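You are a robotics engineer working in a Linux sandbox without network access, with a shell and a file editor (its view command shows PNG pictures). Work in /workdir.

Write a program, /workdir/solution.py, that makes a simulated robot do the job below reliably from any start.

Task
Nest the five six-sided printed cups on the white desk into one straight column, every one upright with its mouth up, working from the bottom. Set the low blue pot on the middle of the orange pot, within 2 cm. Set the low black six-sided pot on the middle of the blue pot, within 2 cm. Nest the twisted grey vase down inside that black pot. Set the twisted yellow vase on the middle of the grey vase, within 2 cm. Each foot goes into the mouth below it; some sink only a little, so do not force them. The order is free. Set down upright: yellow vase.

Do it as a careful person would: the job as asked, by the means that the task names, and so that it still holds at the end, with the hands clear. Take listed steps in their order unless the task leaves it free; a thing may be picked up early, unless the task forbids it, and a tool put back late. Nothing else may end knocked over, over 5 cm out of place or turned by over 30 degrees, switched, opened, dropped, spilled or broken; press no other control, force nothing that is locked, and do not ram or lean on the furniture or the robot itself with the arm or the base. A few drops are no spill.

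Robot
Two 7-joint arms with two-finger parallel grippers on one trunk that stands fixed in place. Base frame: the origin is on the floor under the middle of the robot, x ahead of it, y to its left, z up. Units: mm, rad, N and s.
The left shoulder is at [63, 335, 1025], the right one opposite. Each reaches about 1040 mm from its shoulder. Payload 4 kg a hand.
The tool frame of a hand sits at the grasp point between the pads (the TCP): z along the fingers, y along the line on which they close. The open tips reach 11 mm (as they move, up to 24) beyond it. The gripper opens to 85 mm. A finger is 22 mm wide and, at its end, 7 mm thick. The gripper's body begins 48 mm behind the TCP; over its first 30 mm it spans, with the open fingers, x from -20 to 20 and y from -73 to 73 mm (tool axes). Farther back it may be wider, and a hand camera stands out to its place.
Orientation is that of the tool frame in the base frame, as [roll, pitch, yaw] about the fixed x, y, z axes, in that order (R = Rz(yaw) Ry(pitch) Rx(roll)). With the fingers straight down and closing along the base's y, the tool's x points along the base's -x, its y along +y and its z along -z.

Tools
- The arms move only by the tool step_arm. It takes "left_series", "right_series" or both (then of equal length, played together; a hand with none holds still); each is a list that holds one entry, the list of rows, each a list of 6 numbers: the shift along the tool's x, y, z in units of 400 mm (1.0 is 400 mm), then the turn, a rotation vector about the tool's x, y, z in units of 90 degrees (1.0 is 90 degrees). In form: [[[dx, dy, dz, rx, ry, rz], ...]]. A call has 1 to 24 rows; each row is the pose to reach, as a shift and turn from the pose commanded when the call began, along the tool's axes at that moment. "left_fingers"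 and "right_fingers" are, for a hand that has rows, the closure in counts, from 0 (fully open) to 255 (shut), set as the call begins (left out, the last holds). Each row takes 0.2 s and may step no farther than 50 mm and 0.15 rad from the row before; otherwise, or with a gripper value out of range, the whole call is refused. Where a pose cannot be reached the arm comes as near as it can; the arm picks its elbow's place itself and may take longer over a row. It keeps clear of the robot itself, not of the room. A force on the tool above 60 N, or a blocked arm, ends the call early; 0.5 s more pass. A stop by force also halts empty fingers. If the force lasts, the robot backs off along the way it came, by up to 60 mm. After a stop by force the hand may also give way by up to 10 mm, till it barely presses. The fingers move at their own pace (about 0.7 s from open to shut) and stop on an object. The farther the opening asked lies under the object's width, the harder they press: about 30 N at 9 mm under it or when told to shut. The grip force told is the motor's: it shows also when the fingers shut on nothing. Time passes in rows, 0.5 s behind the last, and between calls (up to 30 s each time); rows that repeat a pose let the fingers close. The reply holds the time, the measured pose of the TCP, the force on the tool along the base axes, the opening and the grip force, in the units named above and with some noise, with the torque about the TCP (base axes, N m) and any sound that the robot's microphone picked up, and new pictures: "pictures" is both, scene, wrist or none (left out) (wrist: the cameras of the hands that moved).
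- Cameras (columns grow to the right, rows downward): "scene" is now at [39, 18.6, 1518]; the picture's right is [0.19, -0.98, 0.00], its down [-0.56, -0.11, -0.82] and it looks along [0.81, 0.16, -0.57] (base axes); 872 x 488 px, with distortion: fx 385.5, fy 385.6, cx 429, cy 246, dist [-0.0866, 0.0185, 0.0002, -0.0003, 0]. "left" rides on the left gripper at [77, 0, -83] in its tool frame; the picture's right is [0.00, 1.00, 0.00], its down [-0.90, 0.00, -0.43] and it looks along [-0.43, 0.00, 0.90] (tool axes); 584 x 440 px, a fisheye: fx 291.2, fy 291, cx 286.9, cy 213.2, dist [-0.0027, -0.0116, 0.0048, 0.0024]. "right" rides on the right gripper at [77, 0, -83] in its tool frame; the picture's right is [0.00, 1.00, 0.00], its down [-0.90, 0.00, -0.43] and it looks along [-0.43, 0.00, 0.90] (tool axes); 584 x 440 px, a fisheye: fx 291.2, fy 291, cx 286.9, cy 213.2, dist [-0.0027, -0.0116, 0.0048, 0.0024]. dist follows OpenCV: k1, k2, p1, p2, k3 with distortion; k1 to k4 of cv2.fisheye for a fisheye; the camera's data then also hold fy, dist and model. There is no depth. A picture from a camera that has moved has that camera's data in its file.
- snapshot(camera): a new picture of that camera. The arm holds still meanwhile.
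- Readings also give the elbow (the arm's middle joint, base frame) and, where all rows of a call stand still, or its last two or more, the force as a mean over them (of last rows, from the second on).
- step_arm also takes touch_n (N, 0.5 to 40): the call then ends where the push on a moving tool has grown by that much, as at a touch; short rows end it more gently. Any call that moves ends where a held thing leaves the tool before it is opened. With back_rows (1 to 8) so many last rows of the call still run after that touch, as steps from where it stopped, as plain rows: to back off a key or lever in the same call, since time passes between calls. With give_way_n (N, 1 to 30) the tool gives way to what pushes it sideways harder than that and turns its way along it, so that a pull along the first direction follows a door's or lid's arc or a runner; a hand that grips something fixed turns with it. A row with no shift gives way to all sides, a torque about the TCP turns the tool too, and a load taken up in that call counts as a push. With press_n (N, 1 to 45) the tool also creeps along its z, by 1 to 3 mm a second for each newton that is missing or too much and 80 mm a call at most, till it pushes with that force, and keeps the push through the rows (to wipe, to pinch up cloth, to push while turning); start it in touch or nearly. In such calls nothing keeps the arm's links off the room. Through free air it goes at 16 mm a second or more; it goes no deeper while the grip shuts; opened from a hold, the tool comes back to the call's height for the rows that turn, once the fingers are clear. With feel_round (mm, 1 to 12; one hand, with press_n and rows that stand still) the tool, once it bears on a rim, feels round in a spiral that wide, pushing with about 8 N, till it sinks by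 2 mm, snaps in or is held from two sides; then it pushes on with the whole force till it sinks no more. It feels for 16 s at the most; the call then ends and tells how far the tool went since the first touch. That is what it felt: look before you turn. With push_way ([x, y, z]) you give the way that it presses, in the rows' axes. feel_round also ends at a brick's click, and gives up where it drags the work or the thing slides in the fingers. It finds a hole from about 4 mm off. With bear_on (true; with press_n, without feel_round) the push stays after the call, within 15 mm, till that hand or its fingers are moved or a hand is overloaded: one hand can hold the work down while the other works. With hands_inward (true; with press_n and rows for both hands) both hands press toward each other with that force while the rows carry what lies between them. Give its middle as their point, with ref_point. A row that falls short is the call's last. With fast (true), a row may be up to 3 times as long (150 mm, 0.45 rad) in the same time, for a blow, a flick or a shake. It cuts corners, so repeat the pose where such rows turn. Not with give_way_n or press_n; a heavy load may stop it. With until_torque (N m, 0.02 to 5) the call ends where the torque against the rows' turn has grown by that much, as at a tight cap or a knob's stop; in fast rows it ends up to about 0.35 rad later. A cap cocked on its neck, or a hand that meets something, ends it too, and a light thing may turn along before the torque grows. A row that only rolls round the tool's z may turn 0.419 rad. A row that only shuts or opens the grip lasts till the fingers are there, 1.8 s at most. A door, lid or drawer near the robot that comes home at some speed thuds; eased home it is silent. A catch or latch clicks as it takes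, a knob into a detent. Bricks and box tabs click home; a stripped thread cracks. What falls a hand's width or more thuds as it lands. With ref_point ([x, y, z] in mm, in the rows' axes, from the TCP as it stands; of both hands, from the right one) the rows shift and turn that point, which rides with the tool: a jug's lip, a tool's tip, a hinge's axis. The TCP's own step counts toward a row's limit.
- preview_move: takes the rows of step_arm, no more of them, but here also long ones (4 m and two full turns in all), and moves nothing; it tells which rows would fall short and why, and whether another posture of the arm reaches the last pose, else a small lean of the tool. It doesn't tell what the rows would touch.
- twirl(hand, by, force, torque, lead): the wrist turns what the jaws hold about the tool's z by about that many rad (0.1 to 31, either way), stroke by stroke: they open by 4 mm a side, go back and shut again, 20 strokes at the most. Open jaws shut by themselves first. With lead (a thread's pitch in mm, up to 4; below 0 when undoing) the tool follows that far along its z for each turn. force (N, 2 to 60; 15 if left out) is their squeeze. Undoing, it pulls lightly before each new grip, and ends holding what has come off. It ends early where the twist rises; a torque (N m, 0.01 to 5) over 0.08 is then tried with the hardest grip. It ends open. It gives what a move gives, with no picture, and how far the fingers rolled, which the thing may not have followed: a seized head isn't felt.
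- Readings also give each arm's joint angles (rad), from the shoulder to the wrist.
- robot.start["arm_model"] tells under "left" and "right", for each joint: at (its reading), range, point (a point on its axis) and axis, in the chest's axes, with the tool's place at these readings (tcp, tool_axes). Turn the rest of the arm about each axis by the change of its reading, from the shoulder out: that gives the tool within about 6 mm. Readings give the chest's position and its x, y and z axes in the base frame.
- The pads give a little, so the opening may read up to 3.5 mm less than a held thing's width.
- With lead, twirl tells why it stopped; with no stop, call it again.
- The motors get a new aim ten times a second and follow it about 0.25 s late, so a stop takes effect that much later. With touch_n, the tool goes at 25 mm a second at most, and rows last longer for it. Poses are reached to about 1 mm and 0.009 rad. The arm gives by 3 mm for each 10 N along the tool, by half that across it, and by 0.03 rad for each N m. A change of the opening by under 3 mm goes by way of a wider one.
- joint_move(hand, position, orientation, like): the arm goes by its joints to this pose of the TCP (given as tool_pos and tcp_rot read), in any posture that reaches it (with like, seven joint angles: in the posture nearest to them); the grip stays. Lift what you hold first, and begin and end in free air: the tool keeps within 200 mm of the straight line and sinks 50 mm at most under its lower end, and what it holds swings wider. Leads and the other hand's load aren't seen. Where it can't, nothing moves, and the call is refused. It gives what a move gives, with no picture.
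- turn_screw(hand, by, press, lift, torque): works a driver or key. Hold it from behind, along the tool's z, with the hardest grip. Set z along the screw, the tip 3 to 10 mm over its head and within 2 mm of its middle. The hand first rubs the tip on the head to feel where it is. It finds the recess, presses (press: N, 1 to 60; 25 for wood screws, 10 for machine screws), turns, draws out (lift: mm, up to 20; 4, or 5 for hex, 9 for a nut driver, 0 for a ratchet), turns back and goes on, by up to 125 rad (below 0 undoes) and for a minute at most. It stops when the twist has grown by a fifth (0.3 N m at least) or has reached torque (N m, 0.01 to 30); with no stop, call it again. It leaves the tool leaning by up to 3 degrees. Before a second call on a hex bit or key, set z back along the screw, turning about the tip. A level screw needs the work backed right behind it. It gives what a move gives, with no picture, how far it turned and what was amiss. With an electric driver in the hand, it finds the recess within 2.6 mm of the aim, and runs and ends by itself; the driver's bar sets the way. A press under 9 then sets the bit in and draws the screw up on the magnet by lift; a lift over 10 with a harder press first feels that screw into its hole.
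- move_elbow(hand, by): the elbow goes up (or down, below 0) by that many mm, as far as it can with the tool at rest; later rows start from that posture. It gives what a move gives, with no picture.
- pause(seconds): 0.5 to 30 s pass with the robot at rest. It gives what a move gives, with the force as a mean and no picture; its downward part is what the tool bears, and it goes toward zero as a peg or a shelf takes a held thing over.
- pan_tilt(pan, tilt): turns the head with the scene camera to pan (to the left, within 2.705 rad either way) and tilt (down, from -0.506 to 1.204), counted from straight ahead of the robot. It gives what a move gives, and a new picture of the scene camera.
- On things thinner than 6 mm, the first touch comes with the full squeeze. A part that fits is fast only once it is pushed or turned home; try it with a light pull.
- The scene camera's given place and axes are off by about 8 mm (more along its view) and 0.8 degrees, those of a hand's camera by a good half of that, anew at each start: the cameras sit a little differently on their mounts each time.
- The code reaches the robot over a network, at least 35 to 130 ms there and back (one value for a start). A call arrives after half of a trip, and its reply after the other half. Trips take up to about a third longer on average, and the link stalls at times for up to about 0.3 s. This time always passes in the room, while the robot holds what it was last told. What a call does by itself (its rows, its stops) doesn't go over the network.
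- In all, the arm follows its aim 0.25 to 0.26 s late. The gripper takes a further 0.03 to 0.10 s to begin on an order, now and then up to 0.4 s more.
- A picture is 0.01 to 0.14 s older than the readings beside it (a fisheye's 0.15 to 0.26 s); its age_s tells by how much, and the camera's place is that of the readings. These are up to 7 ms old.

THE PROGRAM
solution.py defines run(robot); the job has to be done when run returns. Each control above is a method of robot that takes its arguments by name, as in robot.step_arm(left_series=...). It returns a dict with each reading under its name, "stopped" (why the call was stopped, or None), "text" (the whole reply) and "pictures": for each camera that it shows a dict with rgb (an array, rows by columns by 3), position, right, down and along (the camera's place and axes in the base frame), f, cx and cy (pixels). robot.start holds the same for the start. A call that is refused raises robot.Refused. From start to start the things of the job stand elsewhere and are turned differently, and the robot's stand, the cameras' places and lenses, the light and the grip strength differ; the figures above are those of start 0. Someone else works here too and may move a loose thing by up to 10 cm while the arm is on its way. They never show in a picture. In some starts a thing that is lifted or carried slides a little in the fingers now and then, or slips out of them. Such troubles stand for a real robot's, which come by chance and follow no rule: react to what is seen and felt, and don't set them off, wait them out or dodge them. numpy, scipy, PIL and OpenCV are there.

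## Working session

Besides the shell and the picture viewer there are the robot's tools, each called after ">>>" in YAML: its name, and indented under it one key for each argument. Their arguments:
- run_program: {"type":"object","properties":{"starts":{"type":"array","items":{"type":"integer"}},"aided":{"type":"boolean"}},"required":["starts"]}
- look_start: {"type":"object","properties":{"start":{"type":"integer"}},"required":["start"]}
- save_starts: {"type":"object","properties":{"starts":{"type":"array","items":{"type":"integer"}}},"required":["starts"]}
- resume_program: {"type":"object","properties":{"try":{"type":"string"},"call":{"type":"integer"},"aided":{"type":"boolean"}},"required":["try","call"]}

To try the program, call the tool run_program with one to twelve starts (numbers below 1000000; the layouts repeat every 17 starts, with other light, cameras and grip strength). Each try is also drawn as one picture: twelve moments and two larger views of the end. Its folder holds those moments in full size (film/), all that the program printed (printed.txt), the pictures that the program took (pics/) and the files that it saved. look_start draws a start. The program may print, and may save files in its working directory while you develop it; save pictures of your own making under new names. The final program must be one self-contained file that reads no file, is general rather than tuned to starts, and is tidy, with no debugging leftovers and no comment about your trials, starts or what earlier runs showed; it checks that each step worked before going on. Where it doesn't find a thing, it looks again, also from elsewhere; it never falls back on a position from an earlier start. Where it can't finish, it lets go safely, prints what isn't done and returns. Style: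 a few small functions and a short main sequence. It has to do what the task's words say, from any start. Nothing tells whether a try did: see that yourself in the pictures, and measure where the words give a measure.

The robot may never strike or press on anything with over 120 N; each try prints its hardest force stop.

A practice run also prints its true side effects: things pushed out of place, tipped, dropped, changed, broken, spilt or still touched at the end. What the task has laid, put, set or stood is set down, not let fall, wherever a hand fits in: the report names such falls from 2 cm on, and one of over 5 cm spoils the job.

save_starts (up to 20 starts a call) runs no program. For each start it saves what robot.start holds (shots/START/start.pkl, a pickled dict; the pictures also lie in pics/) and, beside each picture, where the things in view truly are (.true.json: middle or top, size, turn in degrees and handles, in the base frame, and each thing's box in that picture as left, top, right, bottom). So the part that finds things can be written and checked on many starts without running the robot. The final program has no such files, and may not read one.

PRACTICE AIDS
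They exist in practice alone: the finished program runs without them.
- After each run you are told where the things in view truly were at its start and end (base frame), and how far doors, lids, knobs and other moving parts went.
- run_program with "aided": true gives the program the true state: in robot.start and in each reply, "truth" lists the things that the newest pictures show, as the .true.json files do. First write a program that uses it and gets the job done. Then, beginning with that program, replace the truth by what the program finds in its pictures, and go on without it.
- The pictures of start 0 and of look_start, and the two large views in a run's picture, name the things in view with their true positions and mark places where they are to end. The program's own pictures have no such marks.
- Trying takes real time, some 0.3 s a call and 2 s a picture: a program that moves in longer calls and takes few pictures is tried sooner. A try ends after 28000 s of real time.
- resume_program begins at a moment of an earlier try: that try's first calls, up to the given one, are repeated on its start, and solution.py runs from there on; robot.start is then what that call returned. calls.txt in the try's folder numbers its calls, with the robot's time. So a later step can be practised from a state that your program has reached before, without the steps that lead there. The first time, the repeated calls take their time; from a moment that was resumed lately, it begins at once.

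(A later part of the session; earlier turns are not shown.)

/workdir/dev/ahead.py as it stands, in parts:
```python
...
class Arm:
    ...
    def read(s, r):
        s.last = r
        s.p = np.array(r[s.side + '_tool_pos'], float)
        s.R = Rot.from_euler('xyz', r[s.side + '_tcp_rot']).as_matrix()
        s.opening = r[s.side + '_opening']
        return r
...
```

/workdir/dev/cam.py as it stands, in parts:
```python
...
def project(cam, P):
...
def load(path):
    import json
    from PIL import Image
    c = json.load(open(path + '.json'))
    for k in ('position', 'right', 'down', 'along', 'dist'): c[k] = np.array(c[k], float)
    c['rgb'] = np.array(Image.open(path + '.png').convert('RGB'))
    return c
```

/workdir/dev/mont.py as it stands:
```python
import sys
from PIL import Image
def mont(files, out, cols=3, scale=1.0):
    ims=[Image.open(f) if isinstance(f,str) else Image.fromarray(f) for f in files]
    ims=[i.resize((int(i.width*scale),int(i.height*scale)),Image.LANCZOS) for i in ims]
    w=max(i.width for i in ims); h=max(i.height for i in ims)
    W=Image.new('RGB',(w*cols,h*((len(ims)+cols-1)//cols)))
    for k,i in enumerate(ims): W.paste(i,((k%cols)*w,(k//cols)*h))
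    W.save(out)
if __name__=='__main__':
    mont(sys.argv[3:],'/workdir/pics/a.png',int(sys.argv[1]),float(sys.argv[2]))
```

View /workdir/pics/a.png

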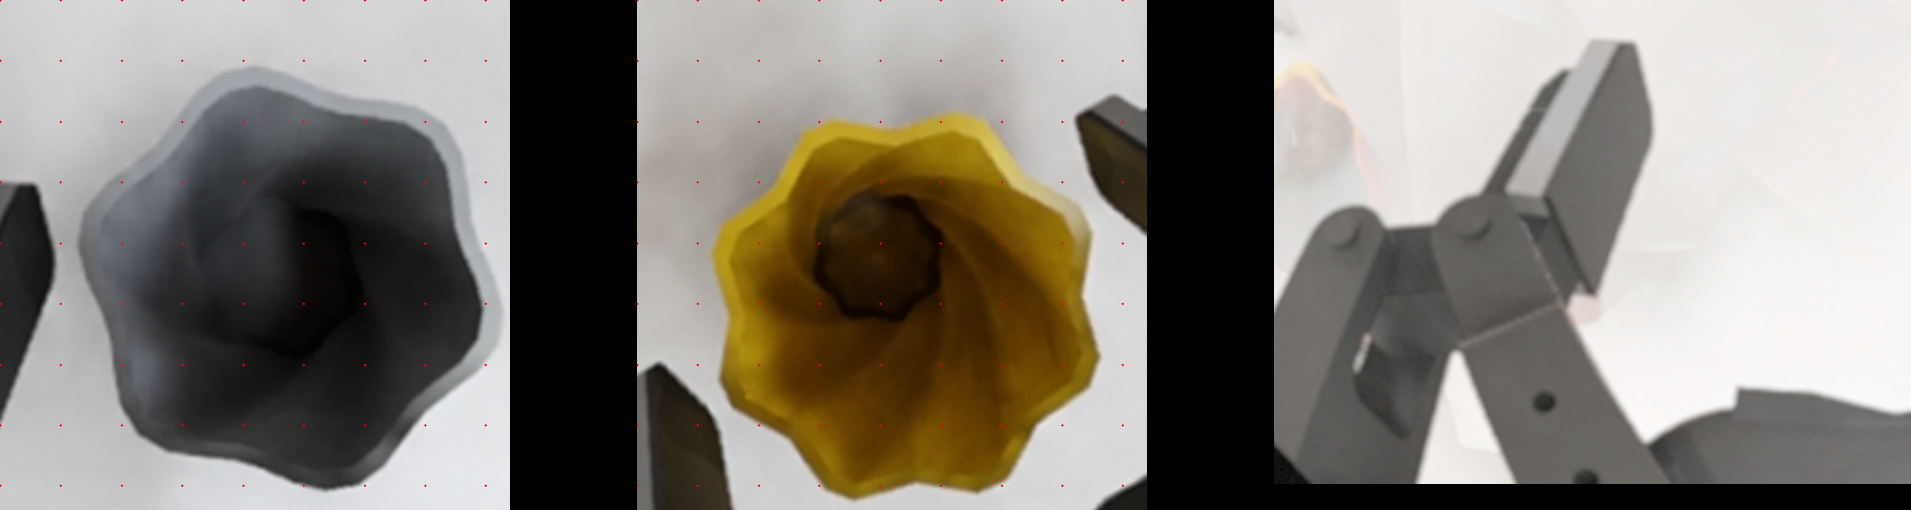

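```bash
cd /workdir; cat > dev/bundle.py <<'EOF'
import pickle, sys, numpy as np, cv2
sys.path.insert(0, 'dev')
from cam import *
from scipy.spatial.transform import Rotation as Rot
from scipy.optimize import least_squares
names = ['blue', 'orange', 'black', 'grey', 'yellow']
kind = dict(blue='pot', orange='pot', black='pot', grey='grey', yellow='yellow')
N = dict(pot=6, grey=6, yellow=8)
# Rout, aout, Rin, ain, Rfloor, afloor, zfloor, twist, Rfoot, H
SHAPE = dict(pot=[38, 0, 35.3, 0, 26.8, 0, 2.4, 0, 29, 55], grey=[32, 2.0, 29.4, 2.0, 20, 1.2, 2.4, 0, 22, 78], yellow=[30.5, 1.8, 28.2, 1.8, 20, 1.2, 2.4, 0, 22, 106])
TH = (np.arange(96) + 0.5) * 2 * np.pi / 96
def curves(k, s, th):
    if k == 'pot':
        u = np.cos(np.pi / 6) / np.cos(th % (np.pi / 3) - np.pi / 6)
        rs = [s[0] * u, s[2] * u, s[4] * u, s[8] * u]
    else:
        n = N[k]
        rs = [s[0] + s[1] * np.cos(n * th), s[2] + s[3] * np.cos(n * th), s[4] + s[5] * np.cos(n * th - s[7]), s[8] + s[5] * np.cos(n * th - s[7])]
    return np.concatenate([np.stack([r * np.cos(th), r * np.sin(th), np.full_like(th, z)], 1) for r, z in zip(rs, (s[9], s[9], s[6], 0))])
def world(k, s, q, th=TH):
    return curves(k, s, th) @ Rot.from_euler('z', q[2]).as_matrix().T + [q[0], q[1], 790 + (q[3] if len(q) > 3 else 0)]
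def fix(cam, R, e):
    c = dict(cam)
    c['position'] = cam['position'] + R @ e[:3]
    Q = Rot.from_rotvec(R @ e[3:6] / 100).as_matrix()
    for a in ('right', 'down', 'along'): c[a] = Q @ cam[a]
    return c
def visible(k, s, q, cam):
    P = world(k, s, q); n = len(TH); v = np.ones(4 * n, bool); C = cam['position']
    F = P[2 * n:3 * n]; X = F + (C - F) * ((790 + s[9] - F[:, 2]) / (C[2] - F[:, 2]))[:, None]
    v[2 * n:3 * n] = np.hypot(X[:, 0] - q[0], X[:, 1] - q[1]) < s[2] * (0.86 if k == 'pot' else 0.9)
    F = P[3 * n:]; nr = F - [q[0], q[1], 790]; nr /= np.linalg.norm(nr, axis=1)[:, None]; nr[:, 2] = -0.17
    d = C - F; d /= np.linalg.norm(d, axis=1)[:, None]
    v[3 * n:] = (nr * d).sum(1) > 0.15
    return v
def profiles(im, uv, nm, S):
    X = (uv[:, None] + S[None, :, None] * nm[:, None]).astype(np.float32)
    h = (0.7 * nm[:, None]).astype(np.float32)
    a = cv2.remap(im, (X + h)[..., 0], (X + h)[..., 1], cv2.INTER_CUBIC); b = cv2.remap(im, (X - h)[..., 0], (X - h)[..., 1], cv2.INTER_CUBIC)
    return np.linalg.norm(a - b, axis=2)
def lin(k, s, q, cam):
    uv = project(cam, world(k, s, q)); t = project(cam, world(k, s, q, TH + 1e-4)) - uv
    t /= np.linalg.norm(t, axis=1)[:, None]
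    return uv, np.stack([t[:, 1], -t[:, 0]], 1)
obs = []; cups = {}; cams = {}
for run in sys.argv[1:]:
    L = pickle.load(open(run + '/log.pkl', 'rb'))
    T = [t for t in [e for e in L if e['tag'] == 'survey'][0]['truth'] if 'printed' in t['name']]
    for n, t in zip(names, T): cups[run, n] = np.array([*t['centre'][:2], np.radians(t['yaw'])])
    for e in L:
        if e['tag'] in names:
            cam = e['pictures'][e['side']]
            obs.append(dict(run=run, side=e['side'], n=e['tag'], cam=cam, R=e['R'], im=cv2.GaussianBlur(cam['rgb'].astype(np.float32), (0, 0), 0.6)))
            cams[run, e['side']] = np.zeros(6)
truth = {k: v.copy() for k, v in cups.items()}
rng = np.random.default_rng(0)
for o in obs:   # coarse per-view search
    k = kind[o['n']]; s = SHAPE[k]; q0 = np.r_[cups[o['run'], o['n']], 0]
    G = cv2.GaussianBlur(o['im'], (0, 0), 1.0); gx = cv2.Sobel(G, -1, 1, 0) / 8; gy = cv2.Sobel(G, -1, 0, 1) / 8
    def score(q):
        uv, nm = lin(k, s, q, o['cam']); uv = uv[:192].astype(np.float32)[None]; nm = nm[:192]
        g = np.linalg.norm(cv2.remap(gx, uv[..., 0], uv[..., 1], 1)[0] * nm[:, :1] + cv2.remap(gy, uv[..., 0], uv[..., 1], 1)[0] * nm[:, 1:], axis=1)
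        return (g / (g + 15)).mean()
    m, sd = q0, np.array([4, 4, 0.4 if k != 'pot' else 0.02, 3])
    for it in range(9):
        Q = m + sd * rng.normal(size=(300 if it == 0 else 80, 4)); sc = np.array([score(q) for q in Q]); b = Q[np.argsort(-sc)[:8]]
        m = b[0]; sd = sd * 0.62
    o['q'] = m
    if k != 'pot': cups[o['run'], o['n']][2] = m[2]
for key in cups:
    k = kind[key[1]]
    if k != 'pot':
        ys = np.array([o['q'][2] for o in obs if (o['run'], o['n']) == key]); cups[key][2] = np.angle(np.exp(1j * N[k] * ys).sum()) / N[k]
        for o in obs:
            if (o['run'], o['n']) == key: o['q'][2] = cups[key][2]
S = np.arange(-2.5, 2.51, 0.125)
def pack(): return np.concatenate([np.array(SHAPE[k], float) for k in SHAPE] + list(cups.values()) + list(cams.values()))
def unpack(x):
    i = 0
    for k in SHAPE: SHAPE[k] = x[i:i + 10].copy(); i += 10
    for k in cups: cups[k] = x[i:i + 3].copy(); i += 3
    for k in cams: cams[k] = x[i:i + 6].copy(); i += 6
x0 = pack()
for it in range(6):
    for o in obs:
        k = kind[o['n']]; s = SHAPE[k]
        q, cam = (o['q'], o['cam']) if it == 0 else (cups[o['run'], o['n']], fix(o['cam'], o['R'], cams[o['run'], o['side']]))
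        uv, nm = lin(k, s, q, cam); SS = np.tile(S, (len(uv), 1))
        g = profiles(o['im'], uv, nm, S); j = g.argmax(1); ok = visible(k, s, q, cam) & (j > 0) & (j < len(S) - 1) & (g.max(1) > 5)
        if it < 2: ok[192:] = False
        else:
            S2 = S * (2 if it < 4 else 1); g2 = profiles(o['im'], uv, nm, S2); j2 = g2.argmax(1); SS[192:] = S2; j[192:] = j2[192:]
            ok[192:] = (visible(k, s, q, cam) & (j2 > 0) & (j2 < len(S) - 1) & (g2.max(1) > 5))[192:]
        o['ok'], o['nm'], o['pt'] = ok, nm, uv + nm * SS[np.arange(len(j)), j][:, None]
    def res(x, split=False):
        unpack(x); r = []
        for o in obs:
            k = kind[o['n']]
            uv = project(fix(o['cam'], o['R'], cams[o['run'], o['side']]), world(k, SHAPE[k], cups[o['run'], o['n']]))
            r.append(((uv - o['pt']) * o['nm']).sum(1)[o['ok']])
        if split: return r
        w = np.full(len(x), 0.03); w[[9, 19, 29]] = 3; w[[6, 16, 26]] = 0.5
        return np.concatenate(r + [(x - x0) * w])
    x = least_squares(res, pack(), loss='cauchy', f_scale=0.4, max_nfev=12, x_scale='jac').x
    r = res(x, True)
    print(it, 'median abs', np.median(np.abs(np.concatenate(r))).round(3))
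np.set_printoptions(precision=2, suppress=True, linewidth=150)
for k in SHAPE: print(k, SHAPE[k])
for k in cups: print(k, cups[k][:2] - truth[k][:2], (np.degrees(cups[k][2] - truth[k][2]) % (360 / N[kind[k[1]]])).round(1))
for k in cams: print(k, cams[k][:3], np.degrees(cams[k][3:] / 100))
print([float(np.median(np.abs(a)).round(2)) for a in r])
pickle.dump(dict(cams=cams, cups=cups, shape=SHAPE), open('dev/bundle.pkl', 'wb'))
EOF
time python3 dev/bundle.py runs/006_start21 runs/006_start28
```

```text
0 median abs 0.513
1 median abs 0.31
2 median abs 0.312
3 median abs 0.275
4 median abs 0.273
5 median abs 0.273
pot [37.9   0.   37.9   0.   27.22  0.    2.34  0.   29.56 53.82]
grey [31.8   2.1  28.76  1.89 20.85  1.33  4.   -0.04 23.5  77.89]
yellow [ 31.26   2.12  29.27   1.72  21.36   0.9    1.89  -1.25  24.34 106.41]
('runs/006_start21', 'blue') [-0.76 -0.51] 0.7
('runs/006_start21', 'orange') [ 0.68 -0.86] 0.2
('runs/006_start21', 'black') [ 0.89 -0.87] 0.1
('runs/006_start21', 'grey') [-0.68 -0.36] 57.2
('runs/006_start21', 'yellow') [-0.05 -0.21] 4.6
('runs/006_start28', 'blue') [-0.11  0.18] 59.9
('runs/006_start28', 'orange') [ 0.9 -0. ] 0.2
('runs/006_start28', 'black') [0.93 0.07] 59.5
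('runs/006_start28', 'grey') [ 0.11 -0.11] 56.9
('runs/006_start28', 'yellow') [0.14 0.58] 4.2
('runs/006_start21', 'left') [-3.61 -3.12  0.49] [ 0.28 -0.29 -0.01]
('runs/006_start21', 'right') [-6.2   1.11 -0.55] [-0.2  -0.04  0.38]
('runs/006_start28', 'left') [-0.2   0.29 -0.12] [-0.17  0.23 -0.16]
('runs/006_start28', 'right') [ 2.89  4.69 -7.09] [-0.42 -0.3   0.07]
[0.23, 0.25, 0.23, 1.01, 0.58, 0.97, 0.92, 0.7, 0.31, 0.34, 0.27, 0.28, 0.14, 0.13, 0.13, 0.24, 0.14, 0.23, 0.14, 0.26, 0.24, 0.45, 0.14, 0.85, 0.4, 0.58, 0.47, 0.85, 0.33, 0.34, 0.25, 0.4, 0.25, 0.25, 0.14, 0.5, 0.27, 0.35, 0.25, 0.24]
real	0m58.930s
user	1m9.745s
sys	0m0.749s
```

```bash
cd /workdir; python3 - <<'EOF'
s=open('dev/bundle.py').read()
a=s.index("        uv, nm = lin(k, s, q, cam); SS"); b=s.index("        o['ok'], o['nm']")
s=s[:a]+'''        uv, nm = lin(k, s, q, cam); S = np.arange(-4, 4.01, 0.125); SS = np.tile(S, (len(uv), 1))
        g = profiles(o['im'], uv, nm, S)
        pk = np.zeros_like(g, bool); pk[:, 3:-3] = (g == maximum_filter1d(g, 9, axis=1))[:, 3:-3] & (g[:, 3:-3] > 4)
        sg = np.full((len(uv), 1), 1.3 if it < 3 else 0.9); sg[192:] = 2.5 if it < 5 else 1.0
        sc = pk * g / (g + 12) * np.exp(-S ** 2 / 2 / sg ** 2); j = sc.argmax(1)
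        ok = visible(k, s, q, cam) & (sc.max(1) > 0.12)
        if it < 2: ok[192:] = False
'''+s[b:]
s=s.replace("import least_squares","import least_squares\nfrom scipy.ndimage import maximum_filter1d").replace("for it in range(6):\n    for o in obs","for it in range(8):\n    for o in obs")
s=s.replace("w[[9, 19, 29]] = 3","w[[9, 19, 29]] = 30").replace("0, 0), 0.6)))","0, 0), 0.4)))")
s=s.replace("grey=[32, 2.0, 29.4, 2.0, 20, 1.2, 2.4, 0, 22, 78], yellow=[30.5, 1.8, 28.2, 1.8, 20, 1.2, 2.4, 0, 22, 106]","grey=[31.8, 2.0, 29, 2.0, 20.5, 1.3, 2.4, 0, 23.5, 78], yellow=[31, 2, 28.8, 1.8, 21.3, 1.0, 2.4, 0, 24, 106]")
s+='''
from mont import mont
ims=[]
for i in (0,1,4,5,12,13,16,18):
    o=obs[i]; k=kind[o['n']]; cam=fix(o['cam'], o['R'], cams[o['run'], o['side']]); q=cups[o['run'], o['n']]
    uv=project(cam, world(k,SHAPE[k],q))[visible(k,SHAPE[k],q,cam)]
    c=(uv.min(0)+uv.max(0))/2; h=np.ptp(uv,axis=0).max()/2+6; z=200/h
    M=np.array([[z,0,200-z*c[0]],[0,z,200-z*c[1]]])
    im=cv2.warpAffine((255*(cam['rgb']/255.)**0.7).astype('uint8'),M,(400,400),flags=cv2.INTER_CUBIC)
    for p in uv[::2]*z+M[:,2]: cv2.circle(im,tuple(np.round(p).astype(int)),1,(0,255,0),-1)
    ims.append(im)
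mont(ims,'pics/a.png',4)
'''
open('dev/bundle.py','w').write(s)
EOF
time python3 dev/bundle.py runs/006_start21 runs/006_start28
```

```text
0 median abs 0.478
1 median abs 0.289
2 median abs 0.279
3 median abs 0.263
4 median abs 0.257
5 median abs 0.256
6 median abs 0.255
7 median abs 0.256
pot [37.86  0.   34.97  0.   27.21  0.    2.69  0.   29.48 54.69]
grey [31.89  2.04 28.75  1.89 20.81  1.33  3.92 -0.08 23.7  78.  ]
yellow [ 31.75   1.89  28.79   1.77  20.86   1.07   4.21  -1.15  23.7  106.  ]
('runs/006_start21', 'blue') [-0.79 -0.78] 0.8
('runs/006_start21', 'orange') [ 0.64 -0.83] 0.3
('runs/006_start21', 'black') [ 0.82 -0.82] 0.2
('runs/006_start21', 'grey') [-0.58 -0.53] 57.1
('runs/006_start21', 'yellow') [-1.08 -1.22] 4.4
('runs/006_start28', 'blue') [-0.24  0.08] 0.4
('runs/006_start28', 'orange') [ 0.91 -0.13] 0.3
('runs/006_start28', 'black') [0.91 0.  ] 59.7
('runs/006_start28', 'grey') [ 0.07 -0.1 ] 57.1
('runs/006_start28', 'yellow') [-0.05  0.24] 4.6
('runs/006_start21', 'left') [-2.91 -3.24  0.6 ] [ 0.17 -0.42  0.02]
('runs/006_start21', 'right') [-5.67  0.98 -0.9 ] [-0.2  -0.08  0.36]
('runs/006_start28', 'left') [0.21 0.09 0.06] [-0.15  0.11 -0.26]
('runs/006_start28', 'right') [ 3.73  4.13 -7.25] [-0.51 -0.42 -0.07]
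[0.24, 0.23, 0.24, 0.75, 1.01, 0.37, 0.35, 0.51, 0.25, 0.38, 0.24, 0.48, 0.14, 0.14, 0.14, 0.25, 0.13, 0.14, 0.13, 0.38, 0.23, 0.51, 0.23, 0.4, 0.23, 0.27, 0.24, 0.75, 0.27, 0.25, 0.22, 0.52, 0.25, 0.25, 0.23, 0.77, 0.24, 0.25, 0.23, 0.25]
real	0m45.026s
user	0m55.893s
sys	0m0.627s
```

View /workdir/pics/a.png

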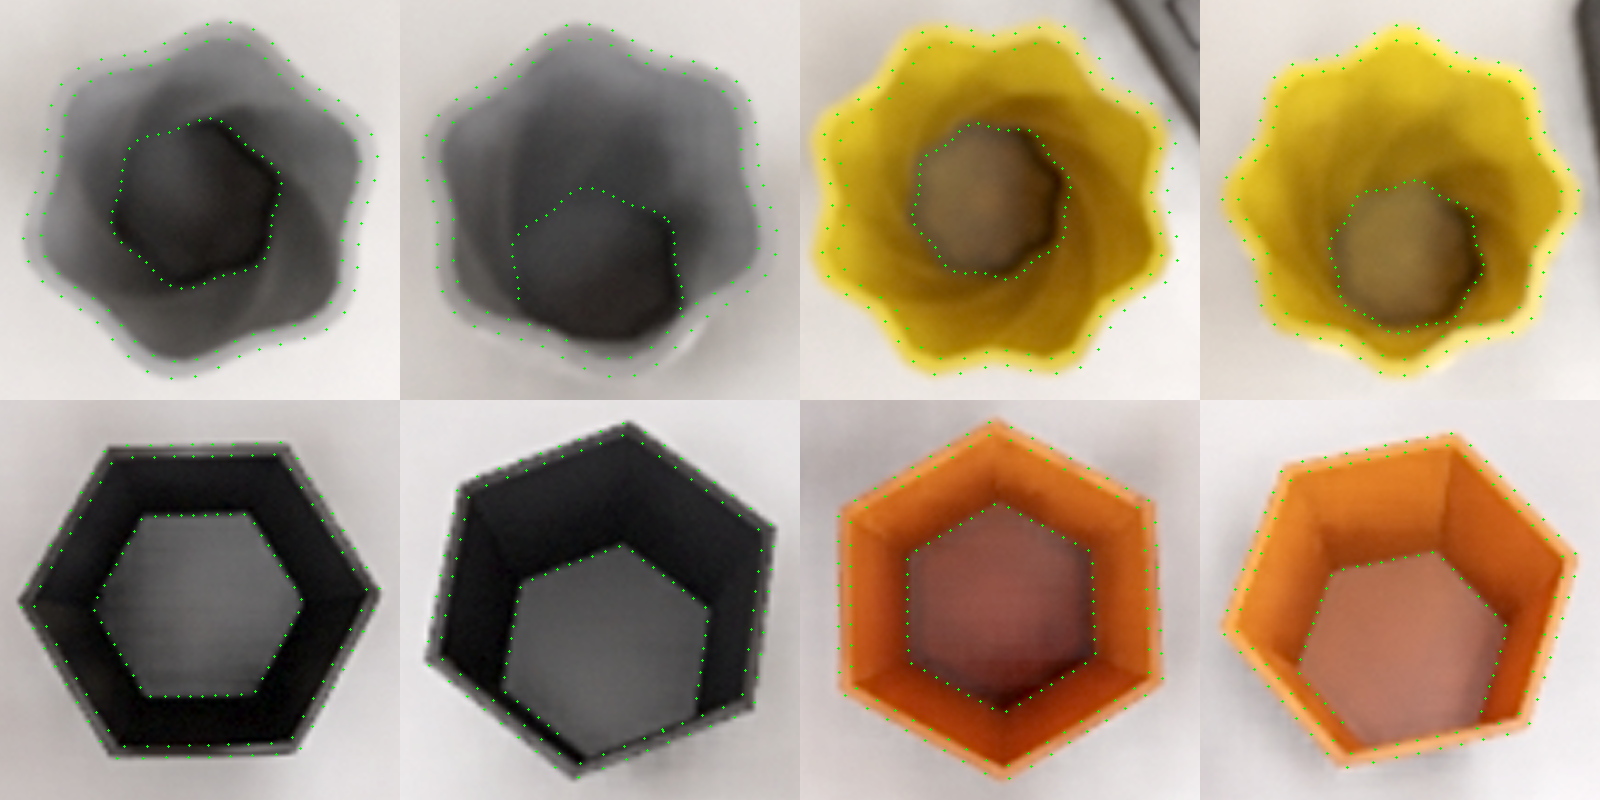

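```bash
cd /workdir; cat > dev/fing.py <<'EOF'
import pickle, sys, numpy as np, cv2
sys.path.insert(0, 'dev')
from cam import *
from mont import mont
from scipy.spatial.transform import Rotation as Rot
B = pickle.load(open('dev/bundle.pkl', 'rb'))
def toolcam(e, err):
    cam = e['pictures'][e['side']]; R = e['R']; c = dict(cam)
    c['position'] = R.T @ (cam['position'] - e['p']) + err[:3]
    Q = Rot.from_rotvec(err[3:6] / 100).as_matrix()
    for a in ('right', 'down', 'along'): c[a] = Q @ R.T @ cam[a]
    return c
out = []; CAMS = []
for (run, side), err in B['cams'].items():
    L = [e for e in pickle.load(open(run + '/log.pkl', 'rb')) if e.get('side') == side]
    cs = [toolcam(e, err) for e in L]
    c = dict(cs[0])
    for a in ('position', 'right', 'down', 'along'): c[a] = np.mean([k[a] for k in cs], 0)
    print(run, side, (c['position'] - err[:3]).round(2), np.std([k['position'] for k in cs], 0).round(2), np.std([k['along'] for k in cs], 0).round(4), np.mean([e['opening'] for e in L]).round(2), c['f'], c['cx'], c['cy'])
    c['rgb'] = (255 * (np.percentile([k['rgb'] for k in cs], 75, axis=0) / 255) ** 0.6).astype('uint8')
    CAMS.append(c)
    if len(out) < 4:
      for sg in (-1, 1):
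        z = 4; M = np.array([[z, 0, -z * (100 if sg < 0 else 375)], [0, z, -z * (250 if run.endswith('21') else 250)]], float)
        im = cv2.warpAffine(c['rgb'], M, (440, 480), flags=cv2.INTER_CUBIC)
        y = sg * 42.6
        P = np.array([(11, y + sg * 7, -26), (11, y + sg * 7, 11), (11, y, 11), (-11, y, 11), (-11, y, -26), (11, y, -26), (11, y, 11)], float)
        Q = np.concatenate([np.linspace(a, b, 10) for a, b in zip(P[:-1], P[1:])])
        for p in project(c, Q) * z + M[:, 2]: cv2.circle(im, tuple(np.round(p).astype(int)), 1, (0, 255, 0), -1)
        out.append(im)
mont(out, 'pics/a.png', 4)
pickle.dump(CAMS, open('dev/toolcams.pkl', 'wb'))
EOF
python3 dev/fing.py
```

```text
runs/006_start21 left [ 76.74   0.56 -82.89] [0.2  0.16 0.22] [0.0003 0.0007 0.0002] 85.2 291.2 286.9 213.2
runs/006_start21 right [ 77.81   0.85 -83.02] [0.37 0.54 0.47] [0.0006 0.0008 0.0003] 85.0 291.2 286.9 213.2
runs/006_start28 left [ 76.81   0.42 -82.98] [0.26 0.2  0.23] [0.0012 0.0007 0.0006] 85.1 291.2 286.9 213.2
runs/006_start28 right [ 77.48   0.78 -82.99] [0.35 0.29 0.32] [0.0011 0.001  0.0005] 85.1 291.2 286.9 213.2
```

View /workdir/pics/a.png

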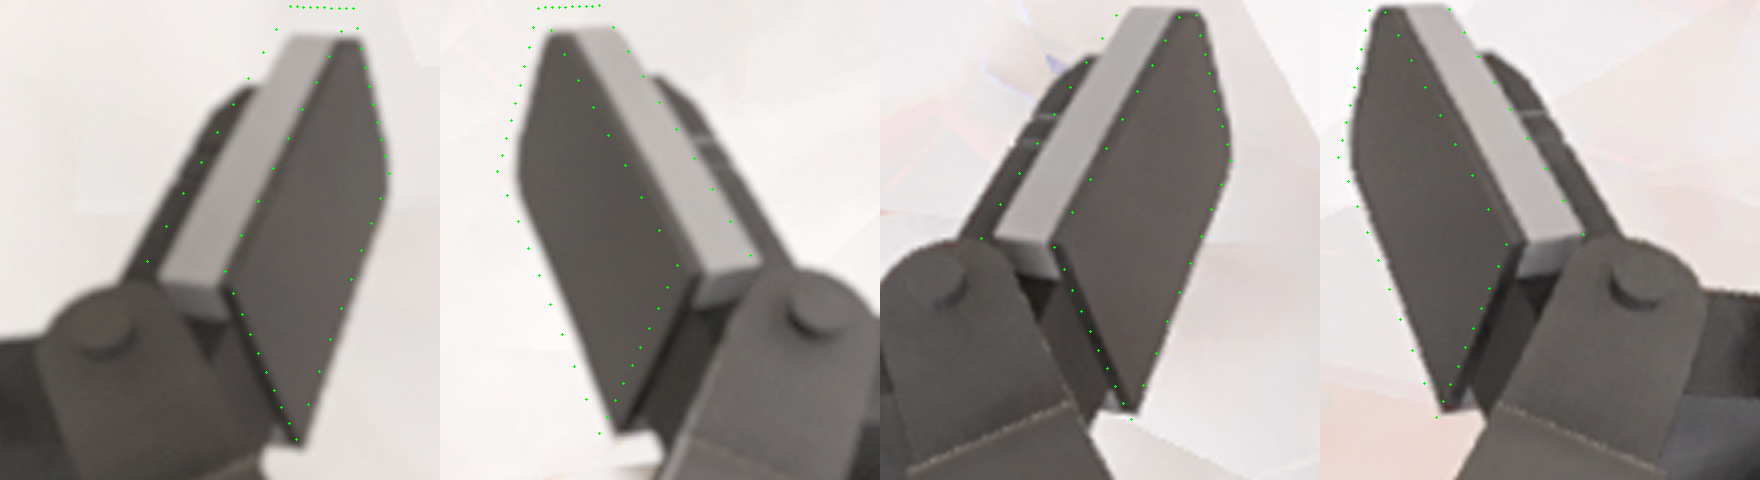

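```bash
cd /workdir; python3 - <<'EOF'
import pickle, numpy as np
from scipy.spatial.transform import Rotation as Rot
np.set_printoptions(precision=2, suppress=True, linewidth=150)
for run in ('runs/006_start21',):
  for e in pickle.load(open(run+'/log.pkl','rb')):
    if e.get('side')=='right':
        c=e['pictures']['right']; R=e['R']
        C=R.T@np.stack([c['right'],c['down'],c['along']],1)
        print(e['tag'],e['p'],R.T@(c['position']-e['p']), np.degrees(Rot.from_matrix(C).as_euler('zyx')), c['age_s'])
s=open('dev/bundle.py').read()
s=s.replace("            obs.append(","""            if READ:
                cam = dict(cam); a = np.radians(25.5); R = e['R']
                cam.update(position=e['p'] + R @ [77.4, 0, -83], right=R[:, 1], down=R @ [-np.cos(a), 0, -np.sin(a)], along=R @ [-np.sin(a), 0, np.cos(a)])
                e['pictures'][e['side']] = cam
            obs.append(""").replace("obs = [];","import os; READ = int(os.environ.get('READ', 0)); obs = [];")
s=s.replace("SHAPE = dict(pot=[38, 0, 35.3, 0, 26.8, 0, 2.4, 0, 29, 55], grey=[31.8, 2.0, 29, 2.0, 20.5, 1.3, 2.4, 0, 23.5, 78], yellow=[31, 2, 28.8, 1.8, 21.3, 1.0, 2.4, 0, 24, 106])","SHAPE = dict(pot=[38, 0, 35.1, 0, 27.2, 0, 2.8, 0, 29.5, 54.7], grey=[31.9, 2.0, 28.8, 1.9, 20.8, 1.3, 3.9, 0, 23.7, 78], yellow=[31.8, 1.9, 28.8, 1.8, 20.8, 1.1, 4, -1.15, 23.7, 106])")
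open('dev/bundle.py','w').write(s)
EOF
READ=1 python3 dev/bundle.py runs/006_start21 runs/006_start28 | tail -20
```

```text
 [ 560.3 -397.9 1080.3] [ 77.77   0.93 -83.28] [ 90.05 -25.5    0.04] 0.207
black [ 697.2 -280.8  943. ] [ 77.8    0.8  -82.65] [ 90.01 -25.55  -0.02] 0.198
black [ 649.4 -336.2  946.3] [ 77.52   1.51 -83.66] [ 90.03 -25.53   0.08] 0.214
black [ 647.5 -250.   944.5] [ 78.18  -0.38 -82.79] [ 90.03 -25.5   -0.05] 0.205
black [ 561.6 -291.6  945. ] [ 78.03   0.69 -82.15] [ 90.01 -25.59   0.02] 0.201
orange [ 700.1 -114.8  945.7] [ 77.63   1.31 -83.21] [ 90.01 -25.52   0.09] 0.218
orange [ 670.1 -170.9  944.3] [ 77.12   1.34 -83.65] [ 90.02 -25.49   0.12] 0.188
orange [647.2 -90.9 943.8] [ 78.49   0.43 -82.69] [ 90.02 -25.59  -0.  ] 0.189
orange [ 562.6 -162.   946.5] [ 77.72   1.   -83.11] [ 90.03 -25.48   0.06] 0.216
6 median abs 0.26
7 median abs 0.258
pot [37.97 -0.   35.07 -0.   27.23  0.    2.69  0.   29.61 54.37]
grey [32.04  2.06 28.88  1.89 20.86  1.39  4.25 -0.09 23.46 78.  ]
yellow [ 31.88   1.85  28.91   1.77  20.91   1.09   3.85  -1.19  24.42 106.  ]
('runs/006_start21', 'blue') [-1.01 -3.46] 0.5
('runs/006_start21', 'orange') [-0.19 -0.05] 0.3
('runs/006_start21', 'black') [-0.15 -0.05] 0.3
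('runs/006_start21', 'grey') [-1.39 -0.92] 56.7
('runs/006_start21', 'yellow') [-1.7  -1.86] 4.3
('runs/006_start28', 'blue') [ 0.04 -0.09] 0.1
('runs/006_start28', 'orange') [ 0.28 -0.05] 0.3
('runs/006_start28', 'black') [0.34 2.66] 59.6
('runs/006_start28', 'grey') [ 0.19 -0.06] 56.8
('runs/006_start28', 'yellow') [0.12 0.19] 4.5
('runs/006_start21', 'left') [-2.86 -2.39 -0.49] [-0.13 -0.58  0.31]
('runs/006_start21', 'right') [-5.95  1.14 -1.74] [-0.1  -0.03  0.3 ]
('runs/006_start28', 'left') [-0.28  0.37 -0.22] [-0.14  0.17 -0.12]
('runs/006_start28', 'right') [ 3.12  4.61 -7.82] [-0.44 -0.28  0.06]
[0.25, 0.81, 0.24, 0.75, 0.83, 0.25, 0.28, 0.51, 0.26, 0.5, 0.28, 0.7, 0.15, 0.15, 0.24, 0.27, 0.13, 0.14, 0.19, 0.49, 0.22, 0.37, 0.25, 0.5, 0.2, 0.31, 0.26, 0.85, 0.25, 0.24, 0.24, 0.62, 0.26, 0.33, 0.24, 0.39, 0.23, 0.22, 0.24, 0.35]
```

```bash
cd /workdir; mkdir -p src; cat > src/10_head.py <<'EOF'
"""Nest five printed cups into one column: orange, blue, black, grey, yellow."""
import cv2
import numpy as np
from scipy.spatial.transform import Rotation

UP = np.array([0.0, 0.0, 1.0])
DESK = 790.0
RNG = np.random.default_rng(0)


# ---------------------------------------------------------------- poses (4 x 4, mm)

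def shift(x, y, z):
    return moved(np.eye(4), [x, y, z, 0, 0, 0])


def turn(axis, angle):
    return moved(np.eye(4), np.r_[0, 0, 0, angle * np.eye(3)['xyz'.index(axis)]])


def moved(pose, steps):
    """The pose shifted and turned about its own origin, along the base axes."""
    steps = np.asarray(steps, float)
    out = np.zeros(steps.shape[:-1] + (4, 4)) + pose
    out[..., :3, :3] = Rotation.from_rotvec(steps[..., 3:]).as_matrix() @ pose[:3, :3]
    out[..., :3, 3] += steps[..., :3]
    return out


def offset(pose, by):
    return moved(pose, np.r_[by, 0, 0, 0])


def carry(poses, points):
    return points @ np.swapaxes(poses[..., :3, :3], -1, -2) + poses[..., None, :3, 3]


def place(pose):
    return pose[..., :3, 3]


def tilt(pose):
    return np.degrees(np.arccos(np.clip(pose[2, 2], -1, 1)))


EOF
cat > src/20_vision.py <<'EOF'
# ---------------------------------------------------------------- seeing

class View:
    """One picture, with the camera's pose and maps of its edges and colours."""

    def __init__(self, picture, pose=None):
        self.lens = picture
        self.pose = camera_pose(picture) if pose is None else pose
        self.rgb = picture['rgb'].astype(np.float32)
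        self.maps = {}

    def project(self, points):
        x, y, z = np.moveaxis((points - place(self.pose)) @ self.pose[:3, :3], -1, 0).astype(np.float32)
        k, r = [float(v) for v in self.lens['dist']], np.hypot(x, y) + 1e-6
        if self.lens['model'] == 'fisheye':
            t = np.arctan2(r, z)
            q = t * t
            bent = t * (1 + q * (k[0] + q * (k[1] + q * (k[2] + q * k[3]))))
        else:
            t = np.minimum(r / np.maximum(z, 1), 3)
            bent = t * (1 + t * t * (k[0] + t * t * k[1]))
        return np.stack([self.lens['cx'] + self.lens['f'] * bent * x / r,
                         self.lens['cy'] + self.lens['fy'] * bent * y / r], -1)

    def edges(self, pixels, blur):
        """Edge strength times (cos, sin) of twice the edge's direction, blurred by so many pixels."""
        if 'edges' not in self.maps:
            self.maps['edges'] = thin_edges(self.rgb)
        sigma = 1.4 ** round(np.log(max(2 * blur, 1.0)) / np.log(1.4))
        if sigma not in self.maps:
            self.maps[sigma] = cv2.GaussianBlur(self.maps['edges'], (0, 0), sigma) * np.float32(2.5 * sigma)
        return sample(self.maps[sigma], 2 * pixels + 0.5)

    def colour(self, pixels, name):
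        if name not in self.maps:
            self.maps.update(colour_maps(self.rgb))
        return sample(self.maps[name], pixels)


def camera_pose(picture):
    pose = np.eye(4)
    pose[:3] = np.stack([picture[k] for k in ('right', 'down', 'along', 'position')], 1)
    return pose


def sample(image, pixels):
    return cv2.remap(image, pixels.astype(np.float32), None, cv2.INTER_LINEAR)


def thin_edges(rgb):
    big = cv2.GaussianBlur(cv2.resize(rgb, None, fx=2, fy=2, interpolation=cv2.INTER_CUBIC), (0, 0), 1.0)
    gx, gy = cv2.Sobel(big, -1, 1, 0, scale=0.25), cv2.Sobel(big, -1, 0, 1, scale=0.25)
    mean = np.full((1, 3), 1 / 3, np.float32)
    size, angle = cv2.cartToPolar(cv2.transform(gx * gx - gy * gy, mean), cv2.transform(2 * gx * gy, mean))
    size = np.sqrt(size)
    across = np.dstack([np.cos(angle / 2), np.sin(angle / 2)])
    grid = np.dstack(np.meshgrid(*(np.arange(n, dtype=np.float32) for n in size.shape[::-1])))
    ridge = (size >= sample(size, grid + across)) & (size > sample(size, grid - across))
    weight = ridge * size ** 2 / (size ** 2 + 16)
    return np.dstack([weight * np.cos(angle), weight * np.sin(angle)])


def colour_maps(rgb):
    """How well each pixel fits each cup's colour, judged against the white of the desk."""
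    def within(value, low, high, soft):
        return np.clip(np.minimum(value - low, high - value) / soft + 0.5, 0, 1)

    rgb = cv2.GaussianBlur(rgb, (0, 0), 0.7)
    pixels = rgb[::4, ::4].reshape(-1, 3)
    level = pixels.min(1)
    white = np.median(pixels[level >= np.percentile(level, 80)], 0)
    hue, saturation, value = cv2.split(cv2.cvtColor(rgb / white, cv2.COLOR_RGB2HSV))
    vivid, plain = within(saturation, 0.35, 2, 0.2), within(saturation * value, -1, 0.13, 0.06)
    return {'orange': vivid * within(hue, 3, 31, 6) * within(value, 0.15, 9, 0.1),
            'yellow': vivid * within(hue, 34, 66, 6) * within(value, 0.12, 9, 0.1),
            'blue': vivid * within(hue, 205, 245, 10) * within(saturation * value, 0.06, 9, 0.04),
            'black': plain * within(value, -1, 0.42, 0.2),
            'grey': plain * within(value, 0.1, 0.8, 0.1),
            'desk': plain * within(value, 0.7, 9, 0.2)}


def edge_match(view, vertices, first, second, weight, blur):
    """For each set of vertices, how well the picture's edges follow the segments between them."""
    pixels = view.project(vertices)
    a, b = pixels[:, first], pixels[:, second]
    scale = view.lens['f'] / np.linalg.norm(vertices[0].mean(0) - place(view.pose))
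    seen = view.edges((a + b) / 2, blur * scale)
    dx, dy = np.moveaxis(b - a, -1, 0)
    along = (seen[..., 0] * (dy * dy - dx * dx) - seen[..., 1] * 2 * dx * dy) / (dx * dx + dy * dy + 1e-6)
    return (np.minimum(along, 1) * weight).sum(-1) / weight.sum(-1)


def refine(match, pose, spread, blur=1.5, rounds=14, count=160):
    """Cross-entropy search for the pose near this one that matches best, ever more sharply."""
    spread = np.maximum(spread, 1e-6)
    mean, cover = np.zeros(6), np.eye(6)
    for width in np.geomspace(blur, min(blur, 0.3), rounds):
        tries = mean + RNG.normal(size=(count, 6)) @ np.linalg.cholesky(cover).T
        scores = match(moved(pose, tries * spread), width) - 0.002 * (tries ** 2).sum(1)
        best = tries[np.argsort(-scores)[:count // 8]]
        cover = 0.3 * cover + 0.7 * (best - mean).T @ (best - mean) / len(best)
        mean = best.mean(0)
    pose = moved(pose, mean * spread)
    return pose, float(match(pose[None], 0.5)[0])


class Cup:
    """A tapered cup. Its frame sits in the middle of its mouth, with z pointing out of it."""
    ANGLES = np.arange(48) * np.pi / 24
    WALL = 2.9

    def __init__(self, name, height, mouth, foot, lobes=0, twist=0.0):
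        self.name, self.height, self.mouth, self.foot = name, height, mouth, foot
        self.lobes, self.period = lobes, 2 * np.pi / (lobes or 6)
        self.pose = None
        self.outline = np.concatenate([self.ring(mouth, 0), self.ring(mouth - self.WALL, 0),
                                       self.ring(foot - 2.6, 3.3 - height, twist), self.ring(foot, -height, twist)])

    def ring(self, radius, z, twist=0.0):
        a = self.ANGLES
        if self.lobes:
            radius = radius * (1 + 0.062 * np.cos(self.lobes * a - twist))
        else:
            radius = radius * np.cos(np.pi / 6) / np.cos(a % (np.pi / 3) - np.pi / 6)
        return np.stack(np.broadcast_arrays(radius * np.cos(a), radius * np.sin(a), z), -1)

    def facing(self, view, poses):
        """The camera's place in the cup's frame, and how each strip of the wall faces it."""
        eye = np.einsum('kij,ki->kj', poses[:, :3, :3], place(view.pose) - place(poses))
        slope = (self.foot - self.mouth) / self.height
        normals = np.c_[np.cos(self.ANGLES), np.sin(self.ANGLES), np.full(48, slope)]
        return eye, (eye @ normals.T - self.mouth) / np.linalg.norm(eye, axis=1, keepdims=True)

    def edge_match(self, view, poses, blur):
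        """Match of the rim's two edges and of what shows of the floor and the foot."""
        eye, facing = self.facing(view, poses)
        above, below = eye[:, 2:] > 0, eye[:, 2:] < -self.height
        floor = self.outline[96:144]
        share = (-floor[0, 2] / np.maximum(eye[:, 2] - floor[0, 2], 1))[:, None, None]
        through = np.linalg.norm(floor[:, :2] + share * (eye[:, None, :2] - floor[:, :2]), axis=-1)
        weight = np.concatenate(np.broadcast_arrays(
            above | (facing > 0), above, 0.6 * (above & (through < 0.84 * self.mouth)),
            0.6 * (below | (facing > 0.1))), 1) + 1e-6
        index = np.arange(192)
        return edge_match(view, carry(poses, self.outline), index, index - index % 48 + (index + 1) % 48, weight, blur)

    def colour_match(self, view, poses):
        """Share of the cup's colour just inside its silhouette, less the share just outside."""
        eye, facing = self.facing(view, poses)
        down = np.clip(0.5 + 2.5 * facing * np.sign(eye[:, 2:] + self.height / 2), 0, 1)[:, ::2, None]
        shares = []
        for grow in (-0.5 * self.foot, -6, 7):
            top, bottom = self.ring(self.mouth + grow, 0.6 * grow), self.ring(self.foot + grow, -self.height - 0.6 * grow)
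            points = top[::2] + down * (bottom - top)[::2]
            shares.append(view.colour(view.project(carry(poses, points)), self.name).mean(1))
        return (shares[0] + shares[1]) / 2 - shares[2]


EOF
cat > dev/lib.py <<'EOF'
import glob, pickle, json, sys, time
exec(''.join(open(f).read() for f in sorted(glob.glob('/workdir/src/[0-9]*.py'))))
sys.path.insert(0, '/workdir/dev')
from mont import mont
np.set_printoptions(precision=2, suppress=True, linewidth=170)
NAMES = ['blue', 'orange', 'black', 'grey', 'yellow']
CUPS = {c.name: c for c in (Cup('orange', 54.7, 38, 29.6), Cup('blue', 54.7, 38, 29.6), Cup('black', 54.7, 38, 29.6), Cup('grey', 78, 31.9, 23.6, 6), Cup('yellow', 106, 31.8, 23.7, 8, -1.17))}
YAW0 = dict(blue=0, orange=0, black=0, grey=-3, yellow=4.5)
def tpose(n, t):
    return shift(*t['centre'][:2], DESK + CUPS[n].height) @ turn('z', np.radians(t['yaw'] + YAW0[n]))
def toolpose(e):
    T = np.eye(4); T[:3, :3] = e['R']; T[:3, 3] = e['p']; return T
def overlay(view, cup, pose, size=300):
    uv = view.project(carry(pose, cup.outline))
    c = (uv.min(0) + uv.max(0)) / 2; h = np.ptp(uv, axis=0).max() / 2 + 12; z = size / 2 / h
    M = np.array([[z, 0, size / 2 - z * c[0]], [0, z, size / 2 - z * c[1]]], float)
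    im = cv2.warpAffine((255 * (view.rgb / 255.) ** 0.7).astype('uint8'), M, (size, size), flags=cv2.INTER_CUBIC)
    for p in uv * z + M[:, 2]: cv2.circle(im, tuple(int(v) for v in np.round(p)), 1, (0, 255, 0), -1)
    return im
EOF
cat > dev/t1.py <<'EOF'
exec(open('/workdir/dev/lib.py').read())
from scipy.optimize import least_squares
out = {}
for run in sys.argv[1:]:
    L = pickle.load(open(run + '/log.pkl', 'rb'))
    T = dict(zip(NAMES, [t for t in [e for e in L if e['tag'] == 'survey'][0]['truth'] if 'printed' in t['name']]))
    for side in ('left', 'right'):
        E = [e for e in L if e.get('side') == side and e['tag'] in NAMES]
        mount0 = np.linalg.inv(toolpose(E[0])) @ camera_pose(E[0]['pictures'][side])
        views = [View(e['pictures'][side], toolpose(e) @ mount0) for e in E]
        x = np.zeros(6)
        for it in range(3):
            mount = moved(mount0, x); obs = []; t0 = time.time()
            for e, v in zip(E, views):
                v.pose = toolpose(e) @ mount; cup = CUPS[e['tag']]; p0 = tpose(e['tag'], T[e['tag']])
                f = lambda P, b: cup.edge_match(v, P, b)
                p, s = refine(f, p0, [5, 5, 5, 0, 0, .05] if it == 0 else [1.5, 1.5, 1.5, 0, 0, .03], blur=3 if it == 0 else 1, count=400 if it == 0 else 160)
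                obs.append((e['tag'], toolpose(e), (np.linalg.inv(v.pose) @ p)[:3, 3], place(p0), s, place(p) - place(p0)))
            ns = sorted({o[0] for o in obs})
            def res(y):
                r = []
                for n, Tl, q, p0, s, _ in obs:
                    d = np.linalg.inv(Tl @ moved(mount0, y[:6])) @ np.r_[p0 + np.r_[y[6 + 2 * ns.index(n):][:2], 0], 1]
                    e = d[:3] - q; u = q / np.linalg.norm(q)
                    r.append(e - 0.8 * u * (e @ u))
                return np.r_[np.concatenate(r), y[6:] * 0.5, y[3:6] * 20]
            sol = least_squares(res, np.r_[x, np.zeros(2 * len(ns))], loss='soft_l1', f_scale=0.3); x = sol.x[:6]
        print(run, side, 'mount', place(moved(mount0, x)), np.degrees(x[3:]), 'time/fit', round((time.time() - t0) / len(E), 2))
        for o in obs: print('   ', o[0], round(o[4], 2), o[5])
        out[run, side] = moved(mount0, x)
pickle.dump(out, open('dev/mounts.pkl', 'wb'))
EOF
python3 dev/t1.py runs/006_start21 runs/006_start28 | paste - - | cut -c1-200
```

```text
runs/006_start21 left mount [ 72.81  -5.5  -83.02] [-0.22 -0.04 -0.47] time/fit 0.06	    grey 0.77 [-0.32  0.27  0.08]
    grey 0.69 [-0.38  0.18  0.21]	    grey 0.73 [-0.03  0.15  0.09]
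    grey 0.49 [ 1.02 -1.33 -1.45]	    yellow 0.77 [0.47 0.92 0.64]
    yellow 0.66 [-1.26 -0.56  0.32]	    yellow 0.62 [-0.35 -0.68  1.05]
    yellow 0.47 [ 1.07 -0.69 -1.37]	    blue 0.83 [-0.54 -0.26 -0.66]
    blue 0.65 [ 0.12 -0.19 -0.45]	    blue 0.79 [-0.43 -0.44 -0.36]
    blue 0.49 [ 2.07 -1.27 -2.58]	runs/006_start21 right mount [ 70.54   1.05 -85.62] [-0.08  0.34  0.26] time/fit 0.06
    black 0.89 [-0.23 -0.04 -0.  ]	    black 0.85 [-0.13  0.06  0.13]
    black 0.81 [-0.17 -0.25  0.07]	    black 0.54 [ 0.76  0.15 -0.32]
    orange 0.88 [-0.12 -0.1  -0.05]	    orange 0.84 [-0.14 -0.13  0.21]
    orange 0.9 [-0.15  0.11  0.06]	    orange 0.62 [ 0.4  -0.02 -1.02]
runs/006_start28 left mount [ 75.85  -0.61 -83.97] [-0.57  0.54 -0.3 ] time/fit 0.06	    grey 0.76 [ 0.11 -0.05  0.22]
    grey 0.74 [-0.12  0.16  0.03]	    grey 0.71 [0.36 0.02 0.25]
    grey 0.52 [ 1.19 -0.89 -0.32]	    yellow 0.67 [-0.03  0.15  0.02]
    yellow 0.64 [ 0.11 -0.03  1.1 ]	    yellow 0.69 [-0.07  0.42  0.52]
    yellow 0.51 [-0.14  1.58 -0.55]	    blue 0.79 [ 0.11 -0.04 -0.84]
    blue 0.66 [ 0.21 -0.24 -0.3 ]	    blue 0.72 [-0.01 -0.14 -0.08]
    blue 0.46 [ 2.62 -1.41 -3.11]	runs/006_start28 right mount [ 80.4    7.09 -91.56] [-0.23 -0.26  0.51] time/fit 0.06
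    black 0.7 [-0.12 -0.14  0.64]	    black 0.62 [ 0.    0.36 -0.44]
    black 0.7 [ 0.12 -0.1  -0.7 ]	    black 0.54 [ 0.51 -0.59 -1.18]
    orange 0.74 [-0.01 -0.02  0.14]	    orange 0.75 [ 0.31 -0.15  0.11]
    orange 0.76 [0.25 0.18 0.37]	    orange 0.56 [ 0.99  0.62 -0.58]
```

```bash
cd /workdir; cat > dev/t2.py <<'EOF'
exec(open('/workdir/dev/lib.py').read())
M = pickle.load(open('dev/mounts.pkl', 'rb'))
ims = []
for (run, side), mount in M.items():
    E = [e for e in pickle.load(open(run + '/log.pkl', 'rb')) if e.get('side') == side]
    pic = dict(E[0]['pictures'][side]); pic['rgb'] = np.percentile([e['pictures'][side]['rgb'] for e in E], 75, axis=0)
    v = View(pic, mount)
    row = []
    for sg in (-1, 1):
        g = np.arange(-14, 16, 0.1)
        # top face plane x=11: axes y (out), z ; inner face plane y=42.6: axes x, z
        Y, Z = np.meshgrid(sg * (42.6 + np.arange(-5, 14, 0.125)), np.arange(16, -30, -0.125))
        a = sample(v.rgb, v.project(np.dstack([np.full_like(Y, 11), Y, Z])))
        X, Z = np.meshgrid(np.arange(-15, 15, 0.125), np.arange(16, -30, -0.125))
        b = sample(v.rgb, v.project(np.dstack([X, np.full_like(X, sg * 42.6), Z])))
        a = (255 * (a / 255) ** 0.6).astype('uint8'); b = (255 * (b / 255) ** 0.6).astype('uint8')
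        for yy in (0, 7): a[::4, int((yy + 5) * 8)] = (255, 0, 0)
        for xx in (-11, 11): b[::4, int((xx + 15) * 8)] = (255, 0, 0)
        for zz in (11, -26): a[int((16 - zz) * 8), ::4] = b[int((16 - zz) * 8), ::4] = (255, 0, 0)
        row += [a, b]
    ims.append(np.concatenate(row, 1))
mont(ims, 'pics/a.png', 2)
EOF
python3 dev/t2.py
```

```text
(no output)
```

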